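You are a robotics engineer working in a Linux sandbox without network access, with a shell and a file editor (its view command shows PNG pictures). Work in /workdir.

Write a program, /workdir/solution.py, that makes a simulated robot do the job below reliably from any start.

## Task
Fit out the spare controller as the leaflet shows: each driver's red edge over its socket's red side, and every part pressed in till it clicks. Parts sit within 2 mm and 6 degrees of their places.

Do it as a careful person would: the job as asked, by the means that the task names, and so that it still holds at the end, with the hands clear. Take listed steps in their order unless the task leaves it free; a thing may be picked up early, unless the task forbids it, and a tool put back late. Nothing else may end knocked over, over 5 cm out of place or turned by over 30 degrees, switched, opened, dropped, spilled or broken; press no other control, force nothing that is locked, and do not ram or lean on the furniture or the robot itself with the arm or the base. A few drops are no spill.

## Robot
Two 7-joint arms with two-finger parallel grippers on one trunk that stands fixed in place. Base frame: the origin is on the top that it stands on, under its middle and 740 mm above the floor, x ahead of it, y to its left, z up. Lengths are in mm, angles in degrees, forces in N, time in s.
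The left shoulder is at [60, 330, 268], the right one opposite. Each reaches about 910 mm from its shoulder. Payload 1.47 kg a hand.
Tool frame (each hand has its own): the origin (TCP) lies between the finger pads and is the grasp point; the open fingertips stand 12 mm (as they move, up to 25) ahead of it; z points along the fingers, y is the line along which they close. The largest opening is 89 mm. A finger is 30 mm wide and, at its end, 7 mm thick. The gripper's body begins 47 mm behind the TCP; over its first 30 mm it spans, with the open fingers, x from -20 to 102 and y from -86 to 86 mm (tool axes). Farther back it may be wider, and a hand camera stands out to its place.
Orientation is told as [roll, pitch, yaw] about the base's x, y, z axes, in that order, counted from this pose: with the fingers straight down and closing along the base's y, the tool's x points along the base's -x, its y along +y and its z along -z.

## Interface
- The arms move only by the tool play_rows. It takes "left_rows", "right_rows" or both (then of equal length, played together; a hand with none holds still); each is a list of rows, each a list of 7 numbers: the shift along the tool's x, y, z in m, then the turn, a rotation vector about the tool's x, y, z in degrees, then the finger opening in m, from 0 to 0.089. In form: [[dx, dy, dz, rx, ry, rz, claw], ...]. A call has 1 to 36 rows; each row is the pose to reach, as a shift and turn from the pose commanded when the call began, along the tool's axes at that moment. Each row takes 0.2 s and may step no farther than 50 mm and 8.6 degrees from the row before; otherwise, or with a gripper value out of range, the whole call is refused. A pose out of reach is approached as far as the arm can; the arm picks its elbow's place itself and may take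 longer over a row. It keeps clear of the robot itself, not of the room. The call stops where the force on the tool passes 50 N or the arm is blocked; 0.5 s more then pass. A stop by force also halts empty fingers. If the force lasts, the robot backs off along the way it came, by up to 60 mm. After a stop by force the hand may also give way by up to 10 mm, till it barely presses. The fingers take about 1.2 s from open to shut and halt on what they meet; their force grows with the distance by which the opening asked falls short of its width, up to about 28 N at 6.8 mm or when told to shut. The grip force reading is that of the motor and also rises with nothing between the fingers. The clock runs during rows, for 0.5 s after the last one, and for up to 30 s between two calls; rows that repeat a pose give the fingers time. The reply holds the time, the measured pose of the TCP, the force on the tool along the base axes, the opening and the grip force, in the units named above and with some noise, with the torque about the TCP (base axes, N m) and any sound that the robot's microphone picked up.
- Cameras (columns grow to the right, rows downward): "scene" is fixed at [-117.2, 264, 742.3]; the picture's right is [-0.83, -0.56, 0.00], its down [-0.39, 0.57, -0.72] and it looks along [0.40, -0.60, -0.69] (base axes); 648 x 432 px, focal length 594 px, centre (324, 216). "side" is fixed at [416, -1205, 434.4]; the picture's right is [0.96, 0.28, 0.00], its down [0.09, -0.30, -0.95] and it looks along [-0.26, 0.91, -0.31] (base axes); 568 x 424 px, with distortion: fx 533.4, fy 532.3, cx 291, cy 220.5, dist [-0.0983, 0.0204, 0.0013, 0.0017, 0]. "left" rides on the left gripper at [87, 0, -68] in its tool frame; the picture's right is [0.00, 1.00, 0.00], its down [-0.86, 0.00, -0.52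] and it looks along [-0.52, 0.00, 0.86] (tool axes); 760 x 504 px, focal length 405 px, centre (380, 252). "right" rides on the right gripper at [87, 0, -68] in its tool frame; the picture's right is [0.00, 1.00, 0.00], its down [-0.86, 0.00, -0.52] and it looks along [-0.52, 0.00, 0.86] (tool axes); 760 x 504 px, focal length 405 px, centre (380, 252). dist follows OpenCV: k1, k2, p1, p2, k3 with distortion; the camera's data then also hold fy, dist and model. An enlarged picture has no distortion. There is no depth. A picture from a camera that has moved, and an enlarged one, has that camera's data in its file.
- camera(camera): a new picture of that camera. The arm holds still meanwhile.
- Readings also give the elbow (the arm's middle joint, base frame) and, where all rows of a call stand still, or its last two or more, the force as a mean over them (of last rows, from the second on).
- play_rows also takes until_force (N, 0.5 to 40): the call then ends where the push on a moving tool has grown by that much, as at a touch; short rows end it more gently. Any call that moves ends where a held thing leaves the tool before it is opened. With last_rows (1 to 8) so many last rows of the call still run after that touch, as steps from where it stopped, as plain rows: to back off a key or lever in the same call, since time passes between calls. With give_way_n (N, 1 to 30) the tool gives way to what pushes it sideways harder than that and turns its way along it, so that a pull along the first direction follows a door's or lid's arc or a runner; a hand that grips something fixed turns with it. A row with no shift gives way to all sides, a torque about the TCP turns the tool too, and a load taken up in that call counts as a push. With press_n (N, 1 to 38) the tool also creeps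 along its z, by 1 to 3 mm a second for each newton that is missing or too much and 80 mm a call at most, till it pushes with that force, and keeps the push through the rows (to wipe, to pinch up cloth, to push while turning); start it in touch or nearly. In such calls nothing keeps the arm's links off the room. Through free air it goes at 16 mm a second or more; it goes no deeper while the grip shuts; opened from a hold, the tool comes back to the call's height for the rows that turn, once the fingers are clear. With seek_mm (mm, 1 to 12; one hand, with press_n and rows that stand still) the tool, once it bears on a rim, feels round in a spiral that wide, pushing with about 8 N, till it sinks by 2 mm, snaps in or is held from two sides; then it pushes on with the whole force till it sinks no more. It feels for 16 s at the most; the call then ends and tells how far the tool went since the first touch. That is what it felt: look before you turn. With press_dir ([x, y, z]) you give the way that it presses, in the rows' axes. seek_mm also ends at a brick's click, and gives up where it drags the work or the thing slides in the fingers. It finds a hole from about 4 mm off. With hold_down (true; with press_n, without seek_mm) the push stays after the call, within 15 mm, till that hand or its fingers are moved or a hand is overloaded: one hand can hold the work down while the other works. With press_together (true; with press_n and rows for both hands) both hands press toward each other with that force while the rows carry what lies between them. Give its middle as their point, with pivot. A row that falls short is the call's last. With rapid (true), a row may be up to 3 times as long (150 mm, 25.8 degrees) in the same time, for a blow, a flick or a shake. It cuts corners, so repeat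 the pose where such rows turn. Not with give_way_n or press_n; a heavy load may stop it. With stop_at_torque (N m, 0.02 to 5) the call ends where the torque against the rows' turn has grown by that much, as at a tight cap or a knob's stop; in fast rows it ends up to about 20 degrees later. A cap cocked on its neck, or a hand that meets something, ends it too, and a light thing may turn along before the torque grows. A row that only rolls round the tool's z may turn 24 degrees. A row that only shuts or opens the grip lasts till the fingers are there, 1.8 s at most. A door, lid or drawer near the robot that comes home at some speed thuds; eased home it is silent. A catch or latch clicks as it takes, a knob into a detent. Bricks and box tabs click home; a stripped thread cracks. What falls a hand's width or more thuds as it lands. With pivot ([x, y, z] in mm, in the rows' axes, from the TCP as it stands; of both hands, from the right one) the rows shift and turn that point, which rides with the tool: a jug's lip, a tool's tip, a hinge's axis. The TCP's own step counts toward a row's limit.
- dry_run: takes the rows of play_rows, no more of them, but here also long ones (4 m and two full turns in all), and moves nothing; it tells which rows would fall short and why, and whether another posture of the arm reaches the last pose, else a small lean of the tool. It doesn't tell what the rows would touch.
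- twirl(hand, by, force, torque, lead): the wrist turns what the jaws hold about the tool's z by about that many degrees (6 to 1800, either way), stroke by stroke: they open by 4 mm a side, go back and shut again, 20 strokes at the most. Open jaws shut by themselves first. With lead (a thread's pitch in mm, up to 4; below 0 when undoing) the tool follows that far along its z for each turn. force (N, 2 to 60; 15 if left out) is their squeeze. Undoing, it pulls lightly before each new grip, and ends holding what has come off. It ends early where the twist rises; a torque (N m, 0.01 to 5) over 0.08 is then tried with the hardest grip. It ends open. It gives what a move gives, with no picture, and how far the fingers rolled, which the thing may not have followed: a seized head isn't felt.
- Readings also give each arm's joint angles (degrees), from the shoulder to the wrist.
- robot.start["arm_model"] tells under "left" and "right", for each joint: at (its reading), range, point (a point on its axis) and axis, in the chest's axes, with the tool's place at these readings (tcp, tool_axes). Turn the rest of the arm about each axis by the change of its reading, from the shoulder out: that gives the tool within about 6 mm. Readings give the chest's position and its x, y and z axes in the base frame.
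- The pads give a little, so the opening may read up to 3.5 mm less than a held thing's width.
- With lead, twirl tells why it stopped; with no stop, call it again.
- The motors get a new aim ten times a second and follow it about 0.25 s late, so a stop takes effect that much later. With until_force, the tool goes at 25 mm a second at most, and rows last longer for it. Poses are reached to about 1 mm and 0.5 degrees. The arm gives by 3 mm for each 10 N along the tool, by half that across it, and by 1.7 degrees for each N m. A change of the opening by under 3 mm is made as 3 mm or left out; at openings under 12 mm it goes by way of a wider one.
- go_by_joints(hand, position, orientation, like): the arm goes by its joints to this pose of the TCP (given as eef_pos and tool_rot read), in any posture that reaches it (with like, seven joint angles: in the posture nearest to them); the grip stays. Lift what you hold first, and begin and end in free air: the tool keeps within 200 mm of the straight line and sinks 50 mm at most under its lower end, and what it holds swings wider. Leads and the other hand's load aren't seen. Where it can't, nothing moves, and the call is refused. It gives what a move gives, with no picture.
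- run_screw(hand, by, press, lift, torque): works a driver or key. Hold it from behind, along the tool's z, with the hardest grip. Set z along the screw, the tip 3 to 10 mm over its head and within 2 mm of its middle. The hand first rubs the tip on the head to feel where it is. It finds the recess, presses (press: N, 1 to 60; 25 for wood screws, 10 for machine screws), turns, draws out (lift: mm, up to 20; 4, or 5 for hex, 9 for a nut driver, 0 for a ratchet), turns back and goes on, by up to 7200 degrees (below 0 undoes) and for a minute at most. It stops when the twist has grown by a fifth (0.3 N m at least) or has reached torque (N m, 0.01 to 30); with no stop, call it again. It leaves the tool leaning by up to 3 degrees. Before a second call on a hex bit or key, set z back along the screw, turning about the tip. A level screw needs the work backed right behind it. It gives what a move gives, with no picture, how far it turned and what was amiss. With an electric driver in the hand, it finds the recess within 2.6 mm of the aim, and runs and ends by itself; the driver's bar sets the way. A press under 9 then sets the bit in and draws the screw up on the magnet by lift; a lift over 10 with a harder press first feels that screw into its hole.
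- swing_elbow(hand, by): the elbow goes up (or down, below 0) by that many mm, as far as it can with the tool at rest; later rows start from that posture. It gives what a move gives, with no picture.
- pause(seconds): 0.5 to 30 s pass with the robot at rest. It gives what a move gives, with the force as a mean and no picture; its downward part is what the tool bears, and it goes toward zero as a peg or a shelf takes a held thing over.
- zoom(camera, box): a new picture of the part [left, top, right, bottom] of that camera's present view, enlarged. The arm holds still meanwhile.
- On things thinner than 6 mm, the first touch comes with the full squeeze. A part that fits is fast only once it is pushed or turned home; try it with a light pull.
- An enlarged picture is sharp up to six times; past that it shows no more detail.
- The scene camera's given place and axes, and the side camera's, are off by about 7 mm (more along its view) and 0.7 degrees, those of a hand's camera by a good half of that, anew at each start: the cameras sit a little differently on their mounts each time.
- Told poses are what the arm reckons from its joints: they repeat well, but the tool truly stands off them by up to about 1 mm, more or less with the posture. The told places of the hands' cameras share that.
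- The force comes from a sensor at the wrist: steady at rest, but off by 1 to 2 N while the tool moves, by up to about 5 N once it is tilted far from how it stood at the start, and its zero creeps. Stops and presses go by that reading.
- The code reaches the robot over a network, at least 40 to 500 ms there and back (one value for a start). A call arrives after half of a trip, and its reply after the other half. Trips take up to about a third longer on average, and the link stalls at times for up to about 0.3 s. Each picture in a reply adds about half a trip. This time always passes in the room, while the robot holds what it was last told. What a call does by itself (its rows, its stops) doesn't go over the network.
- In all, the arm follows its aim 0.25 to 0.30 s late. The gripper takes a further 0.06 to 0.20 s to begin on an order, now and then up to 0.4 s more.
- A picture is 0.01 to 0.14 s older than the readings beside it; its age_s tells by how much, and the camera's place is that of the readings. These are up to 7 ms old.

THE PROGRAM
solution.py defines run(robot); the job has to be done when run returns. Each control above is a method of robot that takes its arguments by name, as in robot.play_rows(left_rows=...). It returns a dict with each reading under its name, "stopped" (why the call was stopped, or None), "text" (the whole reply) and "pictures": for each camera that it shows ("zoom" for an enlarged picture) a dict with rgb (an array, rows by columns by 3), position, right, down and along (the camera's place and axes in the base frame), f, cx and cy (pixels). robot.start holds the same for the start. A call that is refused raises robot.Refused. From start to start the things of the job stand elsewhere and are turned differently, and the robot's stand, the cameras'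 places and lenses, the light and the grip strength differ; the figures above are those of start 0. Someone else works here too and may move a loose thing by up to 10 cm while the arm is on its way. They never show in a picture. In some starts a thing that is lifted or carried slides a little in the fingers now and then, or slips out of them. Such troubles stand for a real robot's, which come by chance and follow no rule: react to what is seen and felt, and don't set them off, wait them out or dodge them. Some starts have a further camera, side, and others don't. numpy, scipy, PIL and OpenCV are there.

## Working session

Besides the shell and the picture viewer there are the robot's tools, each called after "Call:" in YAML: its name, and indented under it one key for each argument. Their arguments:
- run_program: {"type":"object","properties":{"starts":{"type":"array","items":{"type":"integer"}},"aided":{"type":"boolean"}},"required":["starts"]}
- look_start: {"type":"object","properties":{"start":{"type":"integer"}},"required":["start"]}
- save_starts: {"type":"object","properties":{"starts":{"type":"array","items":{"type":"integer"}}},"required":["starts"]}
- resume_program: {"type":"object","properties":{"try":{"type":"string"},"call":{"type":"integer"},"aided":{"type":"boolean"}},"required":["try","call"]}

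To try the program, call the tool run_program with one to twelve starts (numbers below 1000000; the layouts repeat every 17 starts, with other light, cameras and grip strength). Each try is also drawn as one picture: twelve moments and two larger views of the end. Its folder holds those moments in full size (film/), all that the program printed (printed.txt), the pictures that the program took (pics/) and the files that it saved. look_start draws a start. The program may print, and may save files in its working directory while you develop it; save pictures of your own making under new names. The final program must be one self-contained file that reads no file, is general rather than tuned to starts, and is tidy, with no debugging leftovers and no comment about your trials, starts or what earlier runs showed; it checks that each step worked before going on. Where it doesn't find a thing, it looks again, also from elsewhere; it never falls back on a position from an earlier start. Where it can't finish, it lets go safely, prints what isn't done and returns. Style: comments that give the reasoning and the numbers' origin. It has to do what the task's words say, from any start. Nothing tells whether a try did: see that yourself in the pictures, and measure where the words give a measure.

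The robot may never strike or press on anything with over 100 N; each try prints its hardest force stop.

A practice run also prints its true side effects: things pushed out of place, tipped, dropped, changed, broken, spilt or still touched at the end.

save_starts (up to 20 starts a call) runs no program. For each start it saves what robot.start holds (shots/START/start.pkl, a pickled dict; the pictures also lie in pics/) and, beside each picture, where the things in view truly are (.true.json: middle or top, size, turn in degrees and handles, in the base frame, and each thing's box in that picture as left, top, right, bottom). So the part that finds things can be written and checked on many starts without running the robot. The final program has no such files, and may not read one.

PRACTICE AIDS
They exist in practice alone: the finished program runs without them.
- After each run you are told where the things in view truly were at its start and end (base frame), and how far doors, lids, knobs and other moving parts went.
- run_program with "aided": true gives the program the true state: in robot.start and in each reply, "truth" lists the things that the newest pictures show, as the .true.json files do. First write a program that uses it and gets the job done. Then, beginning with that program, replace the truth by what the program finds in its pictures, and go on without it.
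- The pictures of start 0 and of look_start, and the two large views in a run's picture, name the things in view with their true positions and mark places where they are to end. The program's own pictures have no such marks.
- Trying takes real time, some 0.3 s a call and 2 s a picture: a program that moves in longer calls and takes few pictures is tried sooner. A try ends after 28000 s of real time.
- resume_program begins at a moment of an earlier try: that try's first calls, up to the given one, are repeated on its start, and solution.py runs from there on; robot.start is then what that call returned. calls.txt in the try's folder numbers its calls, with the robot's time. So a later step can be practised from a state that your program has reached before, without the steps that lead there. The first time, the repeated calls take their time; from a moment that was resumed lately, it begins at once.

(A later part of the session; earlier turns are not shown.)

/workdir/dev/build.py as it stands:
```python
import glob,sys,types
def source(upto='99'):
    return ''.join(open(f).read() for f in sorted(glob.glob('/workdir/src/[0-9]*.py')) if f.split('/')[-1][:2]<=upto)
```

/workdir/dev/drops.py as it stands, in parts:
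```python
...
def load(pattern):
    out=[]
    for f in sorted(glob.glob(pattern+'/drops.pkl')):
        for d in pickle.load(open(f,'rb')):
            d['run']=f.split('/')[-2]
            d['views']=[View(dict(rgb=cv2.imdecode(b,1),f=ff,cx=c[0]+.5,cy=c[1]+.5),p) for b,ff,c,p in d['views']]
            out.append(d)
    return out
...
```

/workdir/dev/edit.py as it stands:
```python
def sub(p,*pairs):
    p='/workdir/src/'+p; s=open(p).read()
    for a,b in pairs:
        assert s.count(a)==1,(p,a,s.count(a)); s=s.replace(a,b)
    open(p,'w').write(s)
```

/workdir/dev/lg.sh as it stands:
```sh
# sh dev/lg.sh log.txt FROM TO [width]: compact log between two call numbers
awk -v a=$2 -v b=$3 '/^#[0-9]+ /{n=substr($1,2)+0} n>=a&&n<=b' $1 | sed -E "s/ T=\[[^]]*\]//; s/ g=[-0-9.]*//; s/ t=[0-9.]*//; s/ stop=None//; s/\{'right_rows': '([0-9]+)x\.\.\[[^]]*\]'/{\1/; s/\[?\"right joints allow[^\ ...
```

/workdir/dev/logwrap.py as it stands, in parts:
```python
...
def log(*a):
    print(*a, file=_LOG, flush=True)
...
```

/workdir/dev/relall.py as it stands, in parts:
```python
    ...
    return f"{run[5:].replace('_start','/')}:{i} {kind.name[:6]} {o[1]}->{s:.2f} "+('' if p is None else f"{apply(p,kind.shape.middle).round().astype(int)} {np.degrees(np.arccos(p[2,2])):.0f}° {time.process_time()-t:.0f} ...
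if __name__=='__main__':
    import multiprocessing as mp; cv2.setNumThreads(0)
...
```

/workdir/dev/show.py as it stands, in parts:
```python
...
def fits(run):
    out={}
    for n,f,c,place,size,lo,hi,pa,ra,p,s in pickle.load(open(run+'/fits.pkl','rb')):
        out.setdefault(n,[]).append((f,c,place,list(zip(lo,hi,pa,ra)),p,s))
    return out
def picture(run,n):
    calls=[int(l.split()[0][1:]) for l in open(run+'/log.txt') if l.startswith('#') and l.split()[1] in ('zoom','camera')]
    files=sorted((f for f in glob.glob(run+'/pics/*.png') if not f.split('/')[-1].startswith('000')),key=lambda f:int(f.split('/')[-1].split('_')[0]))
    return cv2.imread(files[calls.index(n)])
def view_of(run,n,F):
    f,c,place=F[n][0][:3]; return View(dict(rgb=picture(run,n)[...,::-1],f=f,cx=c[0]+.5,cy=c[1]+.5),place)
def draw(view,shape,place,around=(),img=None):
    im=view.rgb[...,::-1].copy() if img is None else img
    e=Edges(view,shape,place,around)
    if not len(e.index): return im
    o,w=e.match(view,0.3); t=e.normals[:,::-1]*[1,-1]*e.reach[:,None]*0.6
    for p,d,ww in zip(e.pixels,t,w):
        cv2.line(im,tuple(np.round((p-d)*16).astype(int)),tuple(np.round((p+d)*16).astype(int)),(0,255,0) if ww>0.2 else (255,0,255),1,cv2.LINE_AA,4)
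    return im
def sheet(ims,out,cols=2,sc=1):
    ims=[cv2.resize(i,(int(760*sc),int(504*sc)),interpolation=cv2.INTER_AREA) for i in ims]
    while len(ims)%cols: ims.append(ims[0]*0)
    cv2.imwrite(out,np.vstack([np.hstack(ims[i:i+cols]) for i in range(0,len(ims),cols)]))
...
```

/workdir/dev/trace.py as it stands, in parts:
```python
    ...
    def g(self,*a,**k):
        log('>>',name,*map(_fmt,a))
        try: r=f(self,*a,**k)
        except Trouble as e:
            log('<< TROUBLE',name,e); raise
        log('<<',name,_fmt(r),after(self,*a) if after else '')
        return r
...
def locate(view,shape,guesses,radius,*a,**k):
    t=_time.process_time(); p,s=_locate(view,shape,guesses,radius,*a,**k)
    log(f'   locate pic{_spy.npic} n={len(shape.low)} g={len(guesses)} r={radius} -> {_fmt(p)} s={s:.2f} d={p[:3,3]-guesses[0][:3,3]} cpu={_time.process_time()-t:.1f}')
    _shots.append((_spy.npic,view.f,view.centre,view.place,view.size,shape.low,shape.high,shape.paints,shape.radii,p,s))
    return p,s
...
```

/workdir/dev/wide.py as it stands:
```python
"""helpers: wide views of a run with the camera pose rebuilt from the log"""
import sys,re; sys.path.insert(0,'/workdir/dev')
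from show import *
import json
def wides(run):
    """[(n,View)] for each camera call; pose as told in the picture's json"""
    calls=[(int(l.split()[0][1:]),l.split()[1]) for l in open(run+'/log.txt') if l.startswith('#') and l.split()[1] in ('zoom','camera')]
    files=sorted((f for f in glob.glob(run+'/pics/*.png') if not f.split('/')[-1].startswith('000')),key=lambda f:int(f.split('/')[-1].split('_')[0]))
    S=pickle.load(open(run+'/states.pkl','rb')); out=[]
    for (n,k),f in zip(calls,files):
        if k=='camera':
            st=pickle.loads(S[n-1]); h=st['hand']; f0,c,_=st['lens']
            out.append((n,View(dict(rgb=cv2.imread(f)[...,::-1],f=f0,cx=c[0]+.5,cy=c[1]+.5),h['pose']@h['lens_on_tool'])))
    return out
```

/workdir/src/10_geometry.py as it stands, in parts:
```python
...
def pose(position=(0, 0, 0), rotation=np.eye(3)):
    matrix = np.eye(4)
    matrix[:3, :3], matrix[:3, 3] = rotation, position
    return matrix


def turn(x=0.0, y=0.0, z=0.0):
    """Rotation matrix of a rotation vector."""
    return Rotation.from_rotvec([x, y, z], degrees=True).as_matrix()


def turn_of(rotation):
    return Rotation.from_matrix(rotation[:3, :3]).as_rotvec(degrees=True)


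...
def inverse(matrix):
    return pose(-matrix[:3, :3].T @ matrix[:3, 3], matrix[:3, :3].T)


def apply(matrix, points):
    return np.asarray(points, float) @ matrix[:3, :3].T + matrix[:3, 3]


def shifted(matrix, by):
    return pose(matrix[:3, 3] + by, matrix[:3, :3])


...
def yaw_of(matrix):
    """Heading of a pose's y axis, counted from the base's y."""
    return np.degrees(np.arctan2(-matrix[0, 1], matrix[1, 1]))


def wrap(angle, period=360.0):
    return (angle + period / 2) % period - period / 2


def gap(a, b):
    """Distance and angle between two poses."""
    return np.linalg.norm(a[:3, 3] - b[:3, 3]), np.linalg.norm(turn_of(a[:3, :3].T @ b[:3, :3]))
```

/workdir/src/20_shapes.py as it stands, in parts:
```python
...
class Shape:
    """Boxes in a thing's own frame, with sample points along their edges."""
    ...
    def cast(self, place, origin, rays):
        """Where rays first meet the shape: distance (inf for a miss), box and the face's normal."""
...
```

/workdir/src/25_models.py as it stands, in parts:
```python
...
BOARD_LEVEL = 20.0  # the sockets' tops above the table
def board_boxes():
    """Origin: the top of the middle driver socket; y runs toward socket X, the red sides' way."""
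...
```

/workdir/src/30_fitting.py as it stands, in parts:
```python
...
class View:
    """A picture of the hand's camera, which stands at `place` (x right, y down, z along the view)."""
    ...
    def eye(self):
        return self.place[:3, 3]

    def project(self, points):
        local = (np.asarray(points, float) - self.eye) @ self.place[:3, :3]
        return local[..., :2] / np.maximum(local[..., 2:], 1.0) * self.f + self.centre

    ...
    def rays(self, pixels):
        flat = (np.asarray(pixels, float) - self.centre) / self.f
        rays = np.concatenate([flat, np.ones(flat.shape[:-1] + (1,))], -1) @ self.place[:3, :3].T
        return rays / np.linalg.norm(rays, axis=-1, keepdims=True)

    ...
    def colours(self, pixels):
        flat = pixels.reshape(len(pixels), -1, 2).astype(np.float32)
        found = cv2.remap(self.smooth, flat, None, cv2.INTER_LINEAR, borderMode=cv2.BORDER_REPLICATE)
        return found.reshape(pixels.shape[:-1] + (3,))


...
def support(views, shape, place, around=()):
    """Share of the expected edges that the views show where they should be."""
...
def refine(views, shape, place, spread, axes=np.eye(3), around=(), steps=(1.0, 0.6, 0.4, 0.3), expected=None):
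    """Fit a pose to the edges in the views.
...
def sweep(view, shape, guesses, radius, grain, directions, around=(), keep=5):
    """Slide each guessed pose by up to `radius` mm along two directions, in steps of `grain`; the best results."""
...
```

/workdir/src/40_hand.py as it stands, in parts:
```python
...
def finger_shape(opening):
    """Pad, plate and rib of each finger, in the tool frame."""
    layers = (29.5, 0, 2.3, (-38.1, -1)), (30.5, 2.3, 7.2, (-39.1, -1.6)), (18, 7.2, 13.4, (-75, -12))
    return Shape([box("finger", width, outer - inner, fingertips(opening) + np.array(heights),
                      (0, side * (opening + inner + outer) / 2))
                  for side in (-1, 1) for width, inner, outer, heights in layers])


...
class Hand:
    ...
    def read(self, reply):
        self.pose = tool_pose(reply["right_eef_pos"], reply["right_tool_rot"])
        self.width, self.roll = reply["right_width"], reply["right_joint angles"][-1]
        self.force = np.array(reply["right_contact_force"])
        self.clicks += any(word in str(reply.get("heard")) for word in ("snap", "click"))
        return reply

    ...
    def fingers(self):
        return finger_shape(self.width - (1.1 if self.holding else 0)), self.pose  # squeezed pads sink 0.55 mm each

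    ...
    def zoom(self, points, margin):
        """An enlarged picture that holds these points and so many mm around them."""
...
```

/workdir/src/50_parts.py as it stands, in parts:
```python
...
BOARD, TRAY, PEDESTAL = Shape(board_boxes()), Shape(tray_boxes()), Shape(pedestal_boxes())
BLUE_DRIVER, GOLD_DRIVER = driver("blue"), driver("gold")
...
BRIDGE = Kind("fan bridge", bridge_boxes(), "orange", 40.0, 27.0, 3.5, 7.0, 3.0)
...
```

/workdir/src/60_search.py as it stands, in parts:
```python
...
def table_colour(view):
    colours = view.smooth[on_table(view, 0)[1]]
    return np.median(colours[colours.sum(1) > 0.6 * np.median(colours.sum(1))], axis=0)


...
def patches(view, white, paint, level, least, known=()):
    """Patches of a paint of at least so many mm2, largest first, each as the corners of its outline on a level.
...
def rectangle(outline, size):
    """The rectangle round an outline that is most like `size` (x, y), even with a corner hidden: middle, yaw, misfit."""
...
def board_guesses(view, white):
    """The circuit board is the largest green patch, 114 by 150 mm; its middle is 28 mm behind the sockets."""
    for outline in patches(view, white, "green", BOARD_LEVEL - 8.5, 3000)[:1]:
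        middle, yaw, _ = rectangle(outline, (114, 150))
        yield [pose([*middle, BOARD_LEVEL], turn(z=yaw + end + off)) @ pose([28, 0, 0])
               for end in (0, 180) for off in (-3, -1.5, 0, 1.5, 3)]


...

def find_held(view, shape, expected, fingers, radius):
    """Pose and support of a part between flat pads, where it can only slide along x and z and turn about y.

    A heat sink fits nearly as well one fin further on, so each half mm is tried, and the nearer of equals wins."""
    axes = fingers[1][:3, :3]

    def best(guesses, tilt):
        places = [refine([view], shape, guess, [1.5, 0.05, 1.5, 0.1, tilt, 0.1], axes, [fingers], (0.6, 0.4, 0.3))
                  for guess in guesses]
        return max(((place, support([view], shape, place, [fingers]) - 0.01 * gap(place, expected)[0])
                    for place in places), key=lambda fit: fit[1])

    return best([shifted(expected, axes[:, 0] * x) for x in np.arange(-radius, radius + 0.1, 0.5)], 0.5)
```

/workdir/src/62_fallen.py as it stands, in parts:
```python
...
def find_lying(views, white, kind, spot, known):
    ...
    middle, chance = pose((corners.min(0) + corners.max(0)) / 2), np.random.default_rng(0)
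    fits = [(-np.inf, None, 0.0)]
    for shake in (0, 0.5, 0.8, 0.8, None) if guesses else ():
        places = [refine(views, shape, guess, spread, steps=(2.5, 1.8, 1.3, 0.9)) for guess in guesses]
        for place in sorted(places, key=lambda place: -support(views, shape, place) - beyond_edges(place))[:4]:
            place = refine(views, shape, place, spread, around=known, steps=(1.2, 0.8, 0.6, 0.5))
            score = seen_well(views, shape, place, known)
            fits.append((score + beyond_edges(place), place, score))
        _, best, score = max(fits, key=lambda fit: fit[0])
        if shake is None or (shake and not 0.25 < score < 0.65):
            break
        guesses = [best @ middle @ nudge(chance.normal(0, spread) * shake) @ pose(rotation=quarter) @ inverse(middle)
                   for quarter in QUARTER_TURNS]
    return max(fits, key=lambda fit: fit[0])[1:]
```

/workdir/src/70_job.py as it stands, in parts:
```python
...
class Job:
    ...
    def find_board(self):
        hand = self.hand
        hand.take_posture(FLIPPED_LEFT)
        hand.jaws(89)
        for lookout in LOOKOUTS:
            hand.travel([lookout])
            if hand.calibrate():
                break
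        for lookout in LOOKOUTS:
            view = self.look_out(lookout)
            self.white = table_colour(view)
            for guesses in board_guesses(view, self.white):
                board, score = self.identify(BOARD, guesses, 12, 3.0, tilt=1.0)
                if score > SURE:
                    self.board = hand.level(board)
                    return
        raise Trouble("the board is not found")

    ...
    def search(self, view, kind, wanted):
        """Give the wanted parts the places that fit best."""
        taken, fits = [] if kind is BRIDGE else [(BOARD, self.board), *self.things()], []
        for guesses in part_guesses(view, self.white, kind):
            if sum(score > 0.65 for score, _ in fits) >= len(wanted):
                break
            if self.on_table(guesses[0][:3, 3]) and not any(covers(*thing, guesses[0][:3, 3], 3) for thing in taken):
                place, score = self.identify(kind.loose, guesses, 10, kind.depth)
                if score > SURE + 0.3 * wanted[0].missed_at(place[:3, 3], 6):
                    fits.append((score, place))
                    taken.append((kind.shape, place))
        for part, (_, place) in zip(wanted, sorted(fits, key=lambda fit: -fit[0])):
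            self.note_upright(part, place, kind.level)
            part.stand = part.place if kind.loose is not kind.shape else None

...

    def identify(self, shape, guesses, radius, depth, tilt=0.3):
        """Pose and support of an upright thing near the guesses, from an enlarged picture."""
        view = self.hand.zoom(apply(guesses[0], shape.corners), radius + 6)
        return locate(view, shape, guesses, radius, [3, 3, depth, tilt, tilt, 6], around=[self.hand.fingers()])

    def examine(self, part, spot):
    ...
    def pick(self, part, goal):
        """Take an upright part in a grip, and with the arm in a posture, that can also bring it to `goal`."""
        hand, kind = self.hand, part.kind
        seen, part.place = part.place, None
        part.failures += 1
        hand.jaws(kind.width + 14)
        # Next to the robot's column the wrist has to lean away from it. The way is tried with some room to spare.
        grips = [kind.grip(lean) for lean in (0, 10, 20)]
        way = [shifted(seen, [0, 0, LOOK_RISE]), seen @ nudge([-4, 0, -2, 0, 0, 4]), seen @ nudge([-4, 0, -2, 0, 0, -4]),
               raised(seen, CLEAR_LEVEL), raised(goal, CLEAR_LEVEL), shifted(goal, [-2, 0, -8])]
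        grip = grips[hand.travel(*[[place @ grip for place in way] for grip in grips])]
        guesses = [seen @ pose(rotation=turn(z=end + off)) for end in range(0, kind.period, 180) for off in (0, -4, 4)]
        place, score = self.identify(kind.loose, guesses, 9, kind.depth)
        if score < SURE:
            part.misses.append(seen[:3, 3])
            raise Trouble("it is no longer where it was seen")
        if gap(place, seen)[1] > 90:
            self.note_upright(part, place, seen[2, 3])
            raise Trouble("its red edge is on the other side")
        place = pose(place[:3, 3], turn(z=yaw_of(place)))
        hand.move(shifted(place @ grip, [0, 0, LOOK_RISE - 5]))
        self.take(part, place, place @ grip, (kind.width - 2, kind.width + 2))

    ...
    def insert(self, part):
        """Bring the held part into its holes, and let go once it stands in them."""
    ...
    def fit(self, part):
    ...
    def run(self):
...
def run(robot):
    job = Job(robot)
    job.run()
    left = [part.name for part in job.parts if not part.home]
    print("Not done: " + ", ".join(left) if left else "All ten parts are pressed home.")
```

View /tmp/s.png

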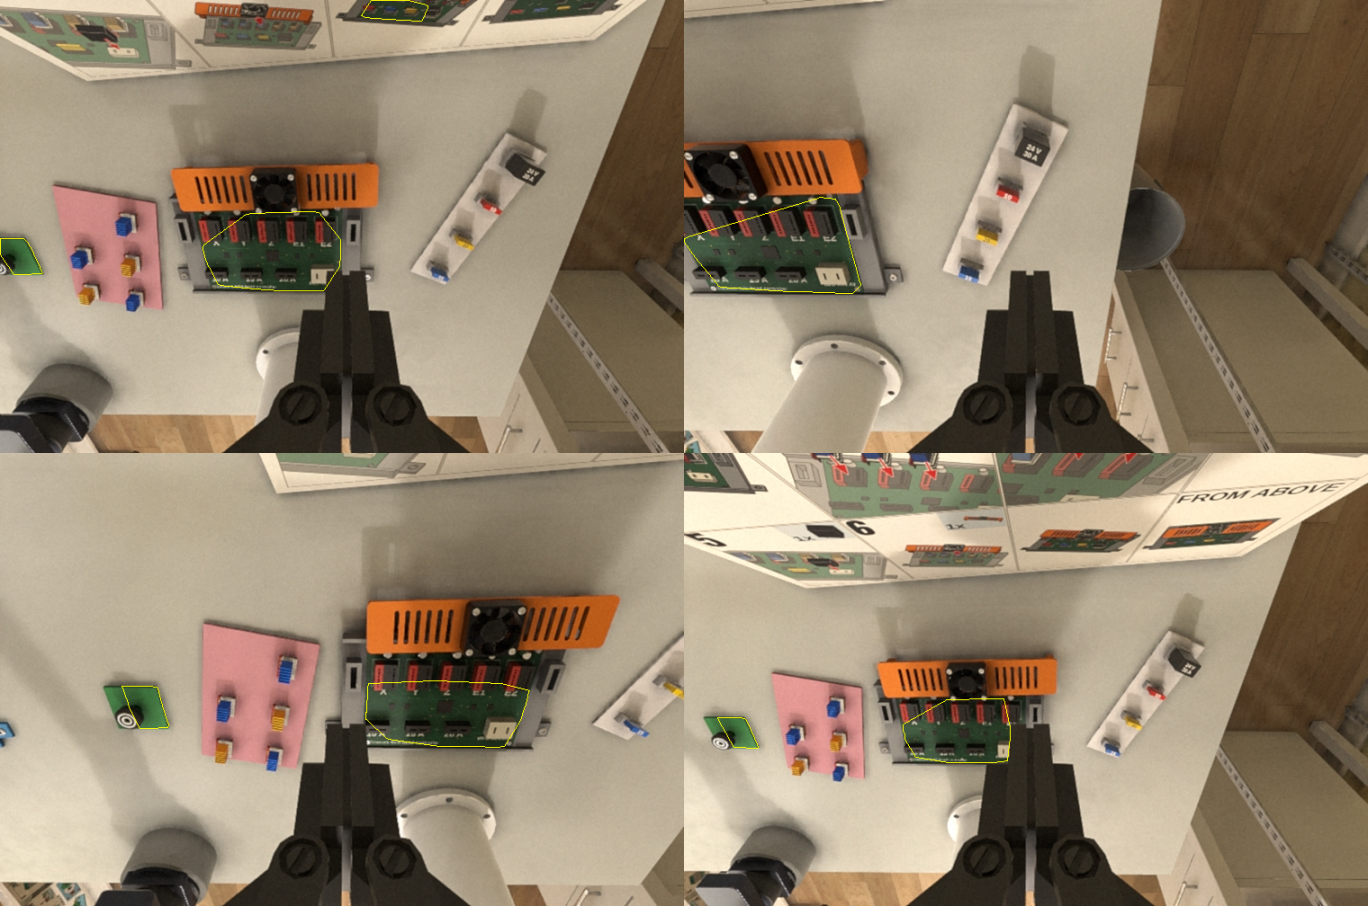

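```bash
cd /workdir && python3 - <<'E'
exec(open('dev/edit.py').read())
sub('60_search.py',
('''    """The circuit board is the largest green patch, 114 by 150 mm; its middle is 28 mm behind the sockets."""
    for outline in patches(view, white, "green", BOARD_LEVEL - 8.5, 3000)[:1]:
        middle, yaw, _ = rectangle(outline, (114, 150))
        yield [pose([*middle, BOARD_LEVEL], turn(z=yaw + end + off)) @ pose([28, 0, 0])
               for end in (0, 180) for off in (-3, -1.5, 0, 1.5, 3)]
''','''    """The circuit board is the largest green patch; its middle is 28 mm behind the sockets.

    Shade and the bridge eat into the patch, so its heading comes from the sockets' edges, not from its outline."""
    coarse = Shape([b for b in board_boxes() if b[2] != "hole"], spacing=3.0)
    for outline in patches(view, white, "green", BOARD_LEVEL - 8.5, 2000)[:1]:
        middle = cv2.minAreaRect(outline)[0]
        guesses = [pose([*middle, BOARD_LEVEL], turn(z=yaw)) @ pose([28, 0, 0]) for yaw in range(0, 360, 3)]
        for rough in sweep(view, coarse, guesses, 40, 1.8, np.eye(3)[:2], keep=4):
            yield [rough @ pose(rotation=turn(z=off)) for off in (-3, -1.5, 0, 1.5, 3)]
'''))
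E
cat > /tmp/t.py <<'E'
import sys,time; sys.path.insert(0,'/workdir/dev')
from wide import *
runs=sorted(r for p in ('018','020','021','022','029','030') for r in glob.glob(f'runs/{p}_*'))
def one(run):
    out=[]
    try: W=[w for w in wides(run) if w[1].eye[2]>250]
    except Exception as e: return run+' '+repr(e)[:40]
    seen=[]
    for n,v in W[1:]:
        if any(np.linalg.norm(v.eye-e)<20 for e in seen): continue
        seen.append(v.eye); t=time.process_time()
        G=[g[2] for g in board_guesses(v,table_colour(v))]
        ok=[abs(wrap(yaw_of(g)))<3.5 and abs(g[0,3]-277)<8 and min(abs(g[1,3]+305),abs(g[1,3]+405))<8 for g in G]
        out.append(''.join('+' if o else '.' for o in ok))
        if len(seen)==4: break
    return run[5:].replace('_start','/')+' '+' '.join(out)
if __name__=='__main__':
    import multiprocessing as mp; cv2.setNumThreads(0)
    print(' | '.join(mp.Pool(2).map(one,runs,1)))
E
time OMP_NUM_THREADS=1 python3 /tmp/t.py
```

```text
018/0 +++. ++.. +++. +++. | 018/1 +++. | 018/3 +++. +++. +++. +++. | 018/8 +++. | 020/1 +++. | 020/10 +++. +++. +++. +++. | 020/2 +++. | 020/4 +++. | 020/5 +++. | 020/6 +++. | 020/7 +++. | 020/9 +++. | 021/1 +++. | 021/10 +++. | 021/11 +++. | 021/12 +++. | 021/13 +++. | 021/14 +++. | 021/15 +++. | 021/16 +++. | 021/17 +++. | 021/9 +++. | 022/10 +++. | 022/13 +++. | 022/3 +++. | 022/9 +++. | 029/11 +++. +++. +++. +++. | 029/4 +++. | 029/7 +++. +++. | 030/18 +++. | 030/20 ++.+ +++. +++. | 030/24 +++. +++. +++. +++. | 030/27 +++. | 030/29 +++. | 030/33 +++.
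real	4m52.496s
user	8m45.493s
sys	0m43.511s
```

```bash
cd /workdir && python3 dev/sum.py runs/030_start27 | cut -c1-1200; grep -E "locate pic|>> pick|lying pic" runs/030_start27/log.txt | sed -n '8,32p' | cut -c1-170
```

```text
== 030_start27 Not done: blue driver in socket Z, gold driver in socket E1, gold driver in socket E2, red
|blue X# S down ![fit its red edge is on the other side #44] L(0°,0.96) ![fit its red edge is on the other side #60] FETCH#62 down ![fit its red edge is on the other side #84] FETCH#86 J J down ![fit its red edge is on the other side #109] FETCH#111 J J down ![fit its red edge is on the other side #134] FETCH#136 J J ![fit the fingers did not close on it #146] L(-1°,0.00) HUNT#158 L(0°,0.92) FETCH#172 J J down *19 e0.35 s0.08 |blue Y#220 s0.77 e1.08 s0.89 P *24 s-0.0 |blue Z#263 ![fit its red edge is on the other side #269] L(1°,0.95) ![fit its red edge is on the other side #293] FETCH#295 down J J J ![fit its red edge is on the other side #357] FETCH#359 J J down ![fit its red edge is on the other side #382] FETCH#384 J J down ![fit its red edge is on the other side #405] FETCH#407 J J down ![fit its red edge is on the other side #430] FETCH#432 J J down ![fit its red edge is on the other side #453] FETCH#455 J J down ![fit its red edge is on the other side #476] FETCH#478 J J down ![fit its red edge is on the other side #499] FETCH#501 J J down ![fit its red edge is on the other side #524]
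   locate pic21 n=27 g=36 r=10 -> [ 199.9  -247.39    9.3 ][0.06 0.02 2.65] s=0.93 d=[-2.1   3.28 -0.7 ] cpu=1.2
   locate pic22 n=6 g=5 r=10 -> [ 311.62 -437.46    7.15][  0.12   0.04 -17.78] s=0.82 d=[0.66 0.96 0.15] cpu=0.2
   locate pic23 n=1 g=18 r=10 -> [ 290.07 -584.67   12.73][ 0.13  0.03 25.57] s=0.89 d=[-1.28  1.2   0.03] cpu=0.3
   locate pic24 n=2 g=18 r=10 -> [ 249.4  -604.02   12.67][ 0.01  0.05 25.47] s=0.83 d=[ 0.35  1.41 -0.03] cpu=0.2
   locate pic25 n=2 g=18 r=10 -> [ 167.18 -643.87   12.67][-0.01  0.03 26.12] s=0.84 d=[ 0.47  1.67 -0.03] cpu=0.2
   locate pic26 n=2 g=18 r=10 -> [ 208.28 -623.94   12.68][-0.01  0.02 26.1 ] s=0.81 d=[ 0.57  1.47 -0.02] cpu=0.2
>> pick fan bridge in its posts [ 311.62 -437.46    7.  ][  0.     0.   -17.78]
   locate pic30 n=6 g=3 r=9 -> [ 311.32 -437.42    6.79][  0.1    0.09 -17.79] s=0.72 d=[-0.3   0.04 -0.21] cpu=0.2
>> pick blue driver in socket X [ 276.94 -346.61   19.73][-0.    0.   -0.03]
   locate pic44 n=27 g=6 r=9 -> [ 251.01 -245.37    9.67][   0.02    0.15 -177.49] s=0.94 d=[-0.81 -0.34 -0.33] cpu=0.3
   lying pic56 -> [ 251.15 -245.24    9.51][0.08 0.01 2.71] tilt=0 s=0.96 cpu=11.7
>> pick blue driver in socket X [ 276.94 -346.61   19.73][-0.    0.   -0.03]
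   locate pic60 n=27 g=6 r=9 -> [ 251.08 -245.18    9.48][  -0.05    0.25 -177.32] s=0.93 d=[-0.07  0.06 -0.52] cpu=0.4
>> pick blue driver in socket X [ 276.94 -346.61   19.73][-0.    0.   -0.03]
   locate pic84 n=27 g=6 r=9 -> [ 248.32 -538.6     5.93][   0.04   -0.   -179.53] s=0.97 d=[ 0.6   1.2  -0.12] cpu=0.3
>> pick blue driver in socket X [ 276.94 -346.61   19.73][-0.    0.   -0.03]
   locate pic109 n=27 g=6 r=9 -> [ 247.62 -539.12    5.54][   0.01    0.19 -179.78] s=0.92 d=[-0.25  0.33 -0.51] cpu=0.3
>> pick blue driver in socket X [ 276.94 -346.61   19.73][-0.    0.   -0.03]
   locate pic134 n=27 g=6 r=9 -> [ 246.72 -539.28    5.81][  -0.03   -0.15 -179.95] s=0.97 d=[-0.21  0.29 -0.24] cpu=0.3
   lying pic158 -> None tilt=-1 s=0.00 cpu=0.2
   lying pic172 -> [ 192.14 -562.27    6.12][  -0.23   -0.25 -174.58] tilt=0 s=0.92 cpu=11.4
>> pick blue driver in socket X [ 276.94 -346.61   19.73][-0.    0.   -0.03]
   locate pic195 n=27 g=6 r=9 -> [ 246.39 -540.07    5.66][ 0.07 -0.03 -0.43] s=0.89 d=[-0.83 -0.07 -0.39] cpu=0.3
   locate pic202 n=112 g=1 r=4 -> [ 275.86 -404.78   19.61][ 0.02  0.07 -0.08] s=0.85 d=[-1.05 -0.17  0.07] cpu=0.3
   locate pic206 n=112 g=1 r=4 -> [ 275.96 -405.11   19.7 ][-0.05  0.12 -0.05] s=0.83 d=[ 0.09 -0.33  0.09] cpu=0.3
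```

```bash
cd /workdir && python3 - <<'E'
exec(open('dev/edit.py').read())
sub('60_search.py',
('''def find_held(''','''def red_way_round(views, kind, place):
    """A driver's edges are alike either way round; of the two poses, the one whose red edge lies where red is seen."""
    shape = kind.shape
    strips = shape.box_corners[shape.paints == "red"]
    shares = np.random.default_rng(0).uniform(0.15, 0.85, (60, 1, 3))

    def redness(place):
        points, total = apply(place, (strips[:, 0] + shares * (strips[:, -1] - strips[:, 0])).reshape(-1, 3)), 0.0
        for view in views:
            pixels = view.project(points)
            red, green, blue = view.colours(pixels).T + 1
            showing = shape.paints[shape.cast(place, view.eye, view.rays(pixels))[1]] == "red"
            total += showing @ ((red - 1.6 * np.maximum(green, blue)) / (red + green + blue))  # red 0.45, grey -0.2
        return total

    return max(place, place @ pose(rotation=turn(z=180)), key=redness) if kind.period == 360 else place


def find_held('''))
sub('62_fallen.py',
('''    return max(fits, key=lambda fit: fit[0])[1:]
''','''    _, best, score = max(fits, key=lambda fit: fit[0])
    return (red_way_round(views, kind, best), score) if score else (None, 0.0)
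'''))
sub('70_job.py',
('''                board, score = self.identify(BOARD, guesses, 12, 3.0, tilt=1.0)
''','''                board, score = locate(hand.zoom(apply(guesses[0], BOARD.corners), 18), BOARD, guesses, 12,
                                      [3, 3, 3, 1, 1, 6], around=[hand.fingers()])
'''),
('self.identify(kind.loose, guesses, 10, kind.depth)','self.identify(kind, guesses, 10)'),
('''    def identify(self, shape, guesses, radius, depth, tilt=0.3):
        """Pose and support of an upright thing near the guesses, from an enlarged picture."""
        view = self.hand.zoom(apply(guesses[0], shape.corners), radius + 6)
        return locate(view, shape, guesses, radius, [3, 3, depth, tilt, tilt, 6], around=[self.hand.fingers()])
''','''    def identify(self, kind, guesses, radius):
        """Pose and support of an upright part near the guesses, from an enlarged picture."""
        view = self.hand.zoom(apply(guesses[0], kind.loose.corners), radius + 6)
        place, score = locate(view, kind.loose, guesses, radius, [3, 3, kind.depth, 0.3, 0.3, 6], around=[self.hand.fingers()])
        return red_way_round([view], kind, place), score
'''),
('self.identify(kind.loose, guesses, 9, kind.depth)','self.identify(kind, guesses, 9)'))
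E
cat > /tmp/t.py <<'E'
import sys,time; sys.path.insert(0,'/workdir/dev')
from show import *
import inspect
src=source(); i=src.index('def red_way_round'); body=src[i:src.index('def find_held')].replace('return max(place, place @ pose(rotation=turn(z=180)), key=redness) if kind.period == 360 else place','return redness(place),redness(place @ pose(rotation=turn(z=180)))')
exec(body)
for run in sorted(glob.glob('runs/030_*')+glob.glob('runs/021_*')):
    F=fits(run); R=[]
    for n,fs in F.items():
        f,c,place,b,p,s=fs[0]
        if len(b)==27 and s>0.5:
            kind=BLUE_DRIVER if b[2][2]=='blue' else GOLD_DRIVER
            a,b_=red_way_round([view_of(run,n,F)],kind,p); R.append((a,b_,n,yaw_of(p)))
    if R: print(run[5:],len(R),'min margin %.0f'%min(abs(a-b) for a,b,_,_ in R),'min best %.0f'%min(max(a,b) for a,b,_,_ in R),'flipped:',[(n,round(y)) for a,b,n,y in R if b>a],'kept180:',[n for a,b,n,y in R if a>b and abs(y)>90])
E
python3 /tmp/t.py; sh dev/lg.sh runs/030_start18/log.txt 333 345 170 | grep -v dry; python3 dev/show.py runs/030_start18 2 0.8 333 -340 -344 -360
```

```text
021_start1 10 min margin 19 min best 1 flipped: [] kept180: []
021_start10 10 min margin 21 min best 2 flipped: [] kept180: []
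021_start11 10 min margin 22 min best 3 flipped: [] kept180: []
021_start12 10 min margin 17 min best 1 flipped: [] kept180: []
021_start13 12 min margin 19 min best 1 flipped: [] kept180: []
021_start14 10 min margin 15 min best 0 flipped: [] kept180: []
021_start15 10 min margin 23 min best 4 flipped: [] kept180: []
021_start16 10 min margin 15 min best -0 flipped: [] kept180: []
021_start17 15 min margin 16 min best 1 flipped: [] kept180: []
021_start9 10 min margin 17 min best 1 flipped: [] kept180: []
030_start18 10 min margin 19 min best 1 flipped: [] kept180: []
030_start20 10 min margin 21 min best 2 flipped: [] kept180: []
030_start27 31 min margin 19 min best 3 flipped: [(44, -177), (60, -177), (109, -180), (269, -178), (293, -178), (382, 180), (430, -180), (476, 180), (524, 179)] kept180: [84, 134, 166, 169, 172, 357, 405, 453, 499]
030_start29 10 min margin 18 min best 1 flipped: [] kept180: []
030_start33 11 min margin 19 min best 1 flipped: [] kept180: []
#333 zoom right
 locate pic333 n=6 r=9 -> [ 378.24 -379.95 8.52][-0.08 0.12 29.94] s=0.70 d=[-0.27 -0.99 1.52] cpu=0.1
#334 {1} p=[378.1, -380.2, 87.4] r=[0.0, 0.0, -150.2] F=[-0.2, 0.0, -0.6] w=54.0 q=[106, -64, -86, 135, 111, -74, -151] 
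>> take fan bridge in its posts [ 378.24 -379.95 8.52][ 0. 0. 29.94] [ 378.24 -379.95 59.41][173.89 46.5 0. ] (38.0, 42.0)
#335 {6, 'until_force': 5} p=[378.2, -379.6, 59.3] r=[0.0, 0.0, -150.2] F=[-0.4, -0.5, -0.5] w=54.0 q=[107, -64, -91, 137, 108, -71, -149] 
#336 {1} p=[378.2, -379.6, 59.7] r=[0.0, 0.0, -150.2] F=[0.0, -0.3, -0.4] w=40.0 q=[107, -64, -91, 137, 108, -71, -149] 
#337 {5} p=[378.7, -379.9, 71.8] r=[0.0, 0.0, -150.2] F=[-0.4, 0.0, -1.4] w=40.0 q=[107, -64, -89, 136, 109, -72, -150] 
<< take None held [-0.14 0. 51.18][180. -0. 0.]
<< pick None 
>> insert fan bridge in its posts
#339 {11} p=[276.9, -406.7, 91.1] r=[0.0, -0.5, -179.8] F=[-0.3, 0.1, -1.1] w=40.0 q=[82, -58, -75, 154, 118, -68, -125] 
>> hover fan bridge in its posts
>> measure fan bridge in its posts 4
#340 zoom right
<< TROUBLE measure it is not seen in the fingers
<< TROUBLE hover it is not seen in the fingers
<< TROUBLE insert it is not seen in the fingers
#341 {5} p=[276.6, -406.8, 116.5] r=[0.0, -0.5, -179.8] F=[-0.6, -0.1, -1.5] w=40.0 q=[81, -59, -70, 152, 122, -72, -127] 
>> insert fan bridge in its posts
#343 {4} p=[278.0, -406.3, 91.1] r=[0.0, -0.5, -179.8] F=[-0.5, 0.2, -1.2] w=40.0 q=[82, -59, -75, 154, 118, -68, -125] 
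>> hover fan bridge in its posts
>> measure fan bridge in its posts 4
#344 zoom right
<< TROUBLE measure it is not seen in the fingers
<< TROUBLE hover it is not seen in the fingers
<< TROUBLE insert it is not seen in the fingers
<< TROUBLE fit it is not seen in the fingers
>> regain
#345 {5} p=[278.0, -406.3, 116.4] r=[0.0, -0.5, -179.8] F=[-0.4, 0.1, -1.4] w=40.0 q=[81, -59, -70, 152, 122, -72, -127] 
>> put_down fan bridge in its posts listTraceback (most recent call last):
  File "/workdir/dev/show.py", line 32, in <module>
    im=picture(run,abs(n))
  File "/workdir/dev/show.py", line 14, in picture
    return cv2.imread(files[calls.index(n)])
                            ~~~~~~~~~~~^^^
ValueError: 360 is not in list
```

```bash
cd /workdir && cat dev/meas.py | head -30; grep -A3 ">> measure fan" runs/030_start18/log.txt | grep -E "zoom|<< measure" | cut -c1-150
```

```text
import sys,re; sys.path.insert(0,'/workdir/dev')
from show import *
import show
def cases(runs,what='measure'):
    for run in runs:
        F=fits(run); S=pickle.load(open(run+'/states.pkl','rb')); L=open(run+'/log.txt').read().split('\n')
        for i,l in enumerate(L):
            if l.startswith('>> '+what):
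                m=re.match(r'#(\d+) zoom',L[i+1])
                if not m: continue
                n=int(m[1]); st=pickle.loads(S[n-1])
                parts=[Part(*s) for s in LEAFLET]
                for p,d in zip(parts,st['parts']): vars(p).update(d)
                part=[p for p in parts if p.name in l][0]
                yield dict(run=run,n=n,part=part,parts=parts,st=st,radius=l.split()[-1],view=lambda n=n,run=run,F=F:view_of(run,n,F),fits=F[n])
#340 zoom right
#344 zoom right
#362 zoom right
<< measure View off [-1.13 -0.43 18.5 ][-0.2   0.37  0.  ]
#366 zoom right
<< measure View off [0.89 3.84 7.19][0.03 0.32 0.04]
```

```bash
cd /workdir && cat > /tmp/t.py <<'E'
import sys; sys.path.insert(0,'/workdir/dev')
from show import *
run='runs/030_start18'; S=pickle.load(open(run+'/states.pkl','rb')); ims=[]
import json
calls=[int(l.split()[0][1:]) for l in open(run+'/log.txt') if l.startswith('#') and l.split()[1] in ('zoom','camera')]
files=sorted((f for f in glob.glob(run+'/pics/*.png') if not f.split('/')[-1].startswith('000')),key=lambda f:int(f.split('/')[-1].split('_')[0]))
for n in (340,362):
    st=pickle.loads(S[n-1]); h=st['hand']; j=json.load(open(files[calls.index(n)][:-4]+'.json'))
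    v=View(dict(rgb=picture(run,n)[...,::-1],f=j['f'],cx=j['cx'],cy=j['cy']),h['pose']@h['lens_on_tool'])
    exp=h['pose']@st['job']['held']; fing=(finger_shape(h['width']-1.1),h['pose'])
    p,s=find_held(v,BRIDGE.shape,exp,fing,4); print(n,s,(inverse(exp)@p)[:3,3],turn_of(inverse(exp)@p))
    ims.append(draw(v,BRIDGE.shape,p,[fing]))
    p=refine([v],BRIDGE.shape,exp,[3,1,3,2,2,2],h['pose'][:3,:3],[fing],(2,1.5,1,.6,.4)); print(support([v],BRIDGE.shape,p,[fing]),(inverse(exp)@p)[:3,3],turn_of(inverse(exp)@p))
sheet(ims,'/tmp/s.png',2,1)
E
python3 /tmp/t.py
```

```text
340 0.18365063333180956 [ 3.14 -0.   -1.17] [-0.01 -0.18 -0.01]
0.32179322851899256 [ 0.4  -0.45 -2.78] [ 0.44 -1.51 -0.03]
362 0.5805703534016883 [0.16 0.06 0.03] [0.15 0.3  0.01]
0.6111793361375114 [ 0.17 -0.13  0.1 ] [ 0.45  0.37 -0.16]
```

View /tmp/s.png

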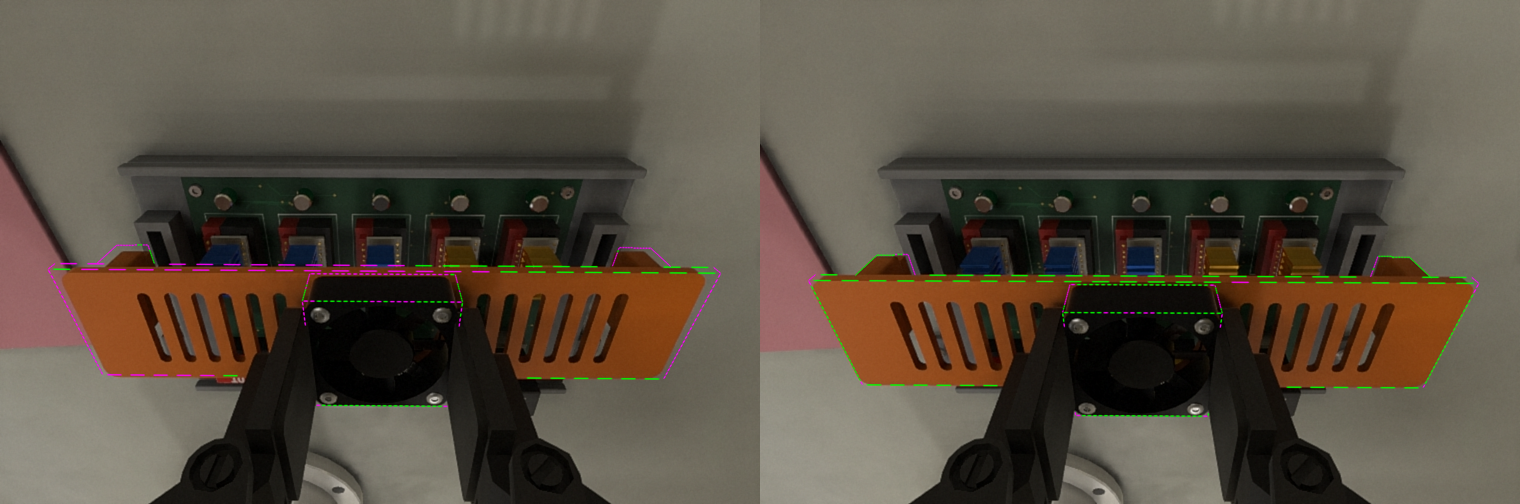

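```bash
cd /workdir && python3 - <<'E'
exec(open('dev/edit.py').read())
sub('60_search.py',
('''    axes = fingers[1][:3, :3]

    def best(guesses, tilt):
        places = [refine([view], shape, guess, [1.5, 0.05, 1.5, 0.1, tilt, 0.1], axes, [fingers], (0.6, 0.4, 0.3))
                  for guess in guesses]
        return max(((place, support([view], shape, place, [fingers]) - 0.01 * gap(place, expected)[0])
                    for place in places), key=lambda fit: fit[1])

    return best([shifted(expected, axes[:, 0] * x) for x in np.arange(-radius, radius + 0.1, 0.5)], 0.5)
''','''    axes, fits = fingers[1][:3, :3], []
    for depths in ([0], [1.2, -1.2, 2.4, -2.4, 4, 6]):  # the others only if it isn't found at the expected depth
        for x, z in itertools.product(np.arange(-radius, radius + 0.1, 0.5), depths):
            place = refine([view], shape, shifted(expected, axes @ [x, 0, z]), [1.5, 0.05, 1.5, 0.1, 0.5, 0.1], axes,
                           [fingers], (0.6, 0.4, 0.3))
            fits.append((place, support([view], shape, place, [fingers]) - 0.01 * gap(place, expected)[0]))
        best = max(fits, key=lambda fit: fit[1])
        if best[1] > 0.55:
            break
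    return best
'''))
E
python3 /tmp/t.py; python3 dev/show.py runs/030_start18 2 1 333 -333; for r in runs/030_* runs/021_*; do grep -A4 ">> pick fan" $r/log.txt >/dev/null && awk '/>> pick fan/{f=1} f&&/locate/{print; f=0}' $r/log.txt | sed -E 's/.*-> //' | cut -c1-100; done
```

```text
340 0.5019768368661575 [ 0.24  0.03 -3.3 ] [0.1  0.8  0.09]
0.32179322851899256 [ 0.4  -0.45 -2.78] [ 0.44 -1.51 -0.03]
362 0.5805703534016883 [0.16 0.06 0.03] [0.15 0.3  0.01]
0.6111793361375114 [ 0.17 -0.13  0.1 ] [ 0.45  0.37 -0.16]
[ 378.24 -379.95    8.52][-0.08  0.12 29.94] s=0.70 d=[-0.27 -0.99  1.52] cpu=0.1
[ 357.69 -406.08    8.22][0.05 0.12 0.51] s=0.67 d=[-0.06  0.31  1.22] cpu=0.1
[ 313.8  -430.3     7.05][  0.02   0.11 -18.05] s=0.68 d=[-0.84  0.16  0.05] cpu=0.2
[ 357.66 -403.98    6.85][0.08 0.09 0.03] s=0.62 d=[ 0.11  0.72 -0.15] cpu=0.2
[ 311.32 -437.42    6.79][  0.1    0.09 -17.79] s=0.72 d=[-0.3   0.04 -0.21] cpu=0.2
[ 360.77 -401.44    7.46][-0.01  0.05 13.51] s=0.74 d=[-0.06 -0.37  0.46] cpu=0.1
[ 357.7  -293.57    7.37][ 0.03  0.22 10.74] s=0.72 d=[ 0.11 -0.03  0.37] cpu=0.1
[ 377.48 -378.31    8.18][ 0.02  0.11 29.95] s=0.72 d=[-0.11 -0.37  1.18] cpu=0.1
[ 311.23 -437.67    7.25][  0.09   0.05 -17.46] s=0.70 d=[-0.46  0.26  0.25] cpu=0.1
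[ 353.64 -400.04    7.39][ 0.02  0.05 -4.23] s=0.72 d=[ 0.57 -0.14  0.39] cpu=0.1
[ 360.65 -402.76    7.32][ 0.    0.15 13.19] s=0.69 d=[ 0.   -1.41  0.32] cpu=0.1
[ 375.98 -396.38    7.48][ 0.01  0.09 12.53] s=0.72 d=[-0.54 -0.28  0.48] cpu=0.1
[ 351.43 -298.64    7.14][ 0.02  0.06 -2.17] s=0.66 d=[-0.5   0.06  0.14] cpu=0.1
[ 346.72 -492.69    7.12][  0.     0.07 -17.45] s=0.75 d=[0.31 0.17 0.12] cpu=0.1
[ 358.12 -294.96    7.21][-0.14  0.11 10.78] s=0.67 d=[-0.74 -0.09  0.21] cpu=0.1
[ 391.16 -396.16    7.28][-0.01 -0.03 -1.56] s=0.70 d=[0.04 0.61 0.28] cpu=0.1
```

View /tmp/s.png

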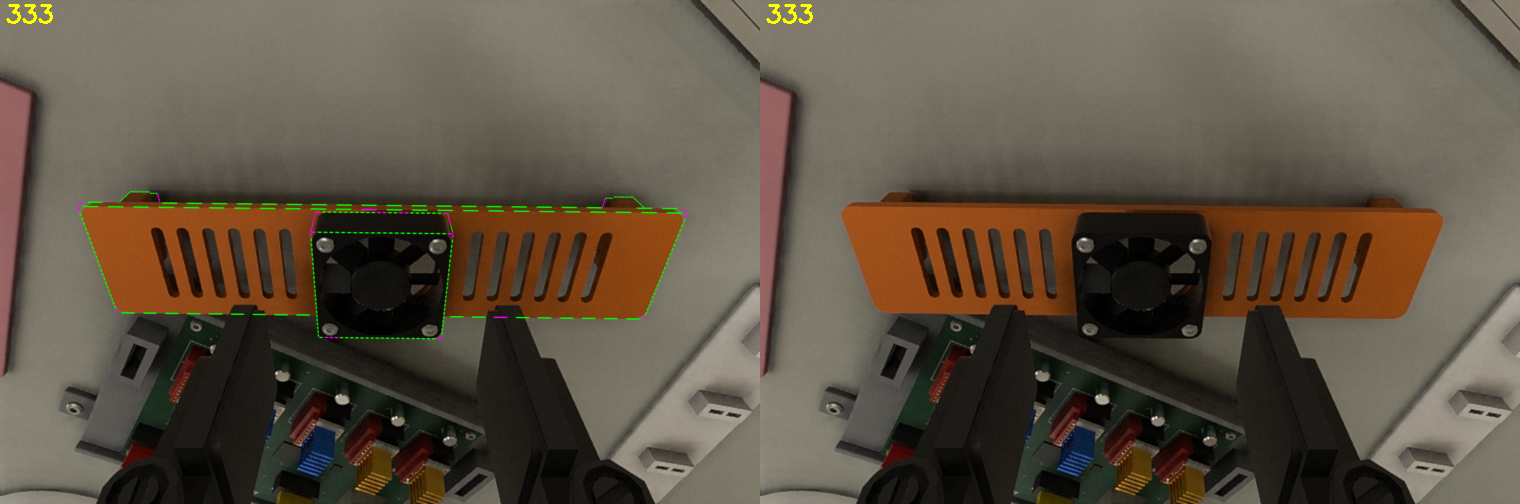

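```bash
cd /workdir && python3 /tmp/t.py >/dev/null; grep -E "^#(33[5-9]|35[0-9]|36[01]) play" runs/030_start18/log.txt | sed -E "s/.* p=/p=/; s/ T=\[[^]]*\]//; s/ q=.*//" ; grep -E "locate pic35|<< take" runs/030_start18/log.txt | tail -3 | cut -c1-150
```

```text
p=[378.2, -379.6, 59.3] r=[0.0, 0.0, -150.2] F=[-0.4, -0.5, -0.5] w=54.0 g=0.1
p=[378.2, -379.6, 59.7] r=[0.0, 0.0, -150.2] F=[0.0, -0.3, -0.4] w=40.0 g=27.7
p=[378.7, -379.9, 71.8] r=[0.0, 0.0, -150.2] F=[-0.4, 0.0, -1.4] w=40.0 g=27.9
p=[276.9, -406.7, 91.1] r=[0.0, -0.5, -179.8] F=[-0.3, 0.1, -1.1] w=40.0 g=27.4
p=[357.8, -406.3, 62.8] r=[0.1, 0.1, -179.8] F=[-0.1, 0.3, -0.9] w=48.7 g=0.1
p=[357.4, -406.4, 95.8] r=[0.1, 0.1, -179.8] F=[-0.3, 0.2, -0.4] w=48.7 g=0.2
p=[357.5, -406.4, 95.8] r=[0.1, 0.1, -179.8] F=[-0.3, 0.3, -0.6] w=54.0 g=0.0
p=[357.8, -406.4, 90.9] r=[0.1, 0.1, -179.8] F=[-0.1, 0.0, -0.5] w=54.0 g=0.1
p=[357.5, -405.8, 86.8] r=[0.1, 0.2, -179.4] F=[-0.4, -0.1, -0.7] w=54.0 g=0.0
p=[357.5, -405.8, 58.8] r=[0.1, 0.1, -179.4] F=[-0.1, -0.2, -1.0] w=54.0 g=0.0
p=[357.6, -405.9, 59.2] r=[0.1, 0.2, -179.3] F=[0.1, 0.2, -0.8] w=40.0 g=27.3
p=[357.6, -406.2, 70.9] r=[0.1, 0.2, -179.4] F=[-0.4, 0.1, -1.0] w=40.0 g=27.0
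p=[277.1, -406.1, 91.2] r=[0.3, -0.3, -179.9] F=[-0.4, 0.1, -1.1] w=40.0 g=26.5
<< take None held [-0.14  0.   51.18][180.  -0.   0.]
   locate pic355 n=6 g=3 r=9 -> [ 357.69 -406.08    8.22][0.05 0.12 0.51] s=0.67 d=[-0.06  0.31  1.22] cpu=0.1
<< take None held [-0.09  0.   50.98][180.   0.   0.]
```

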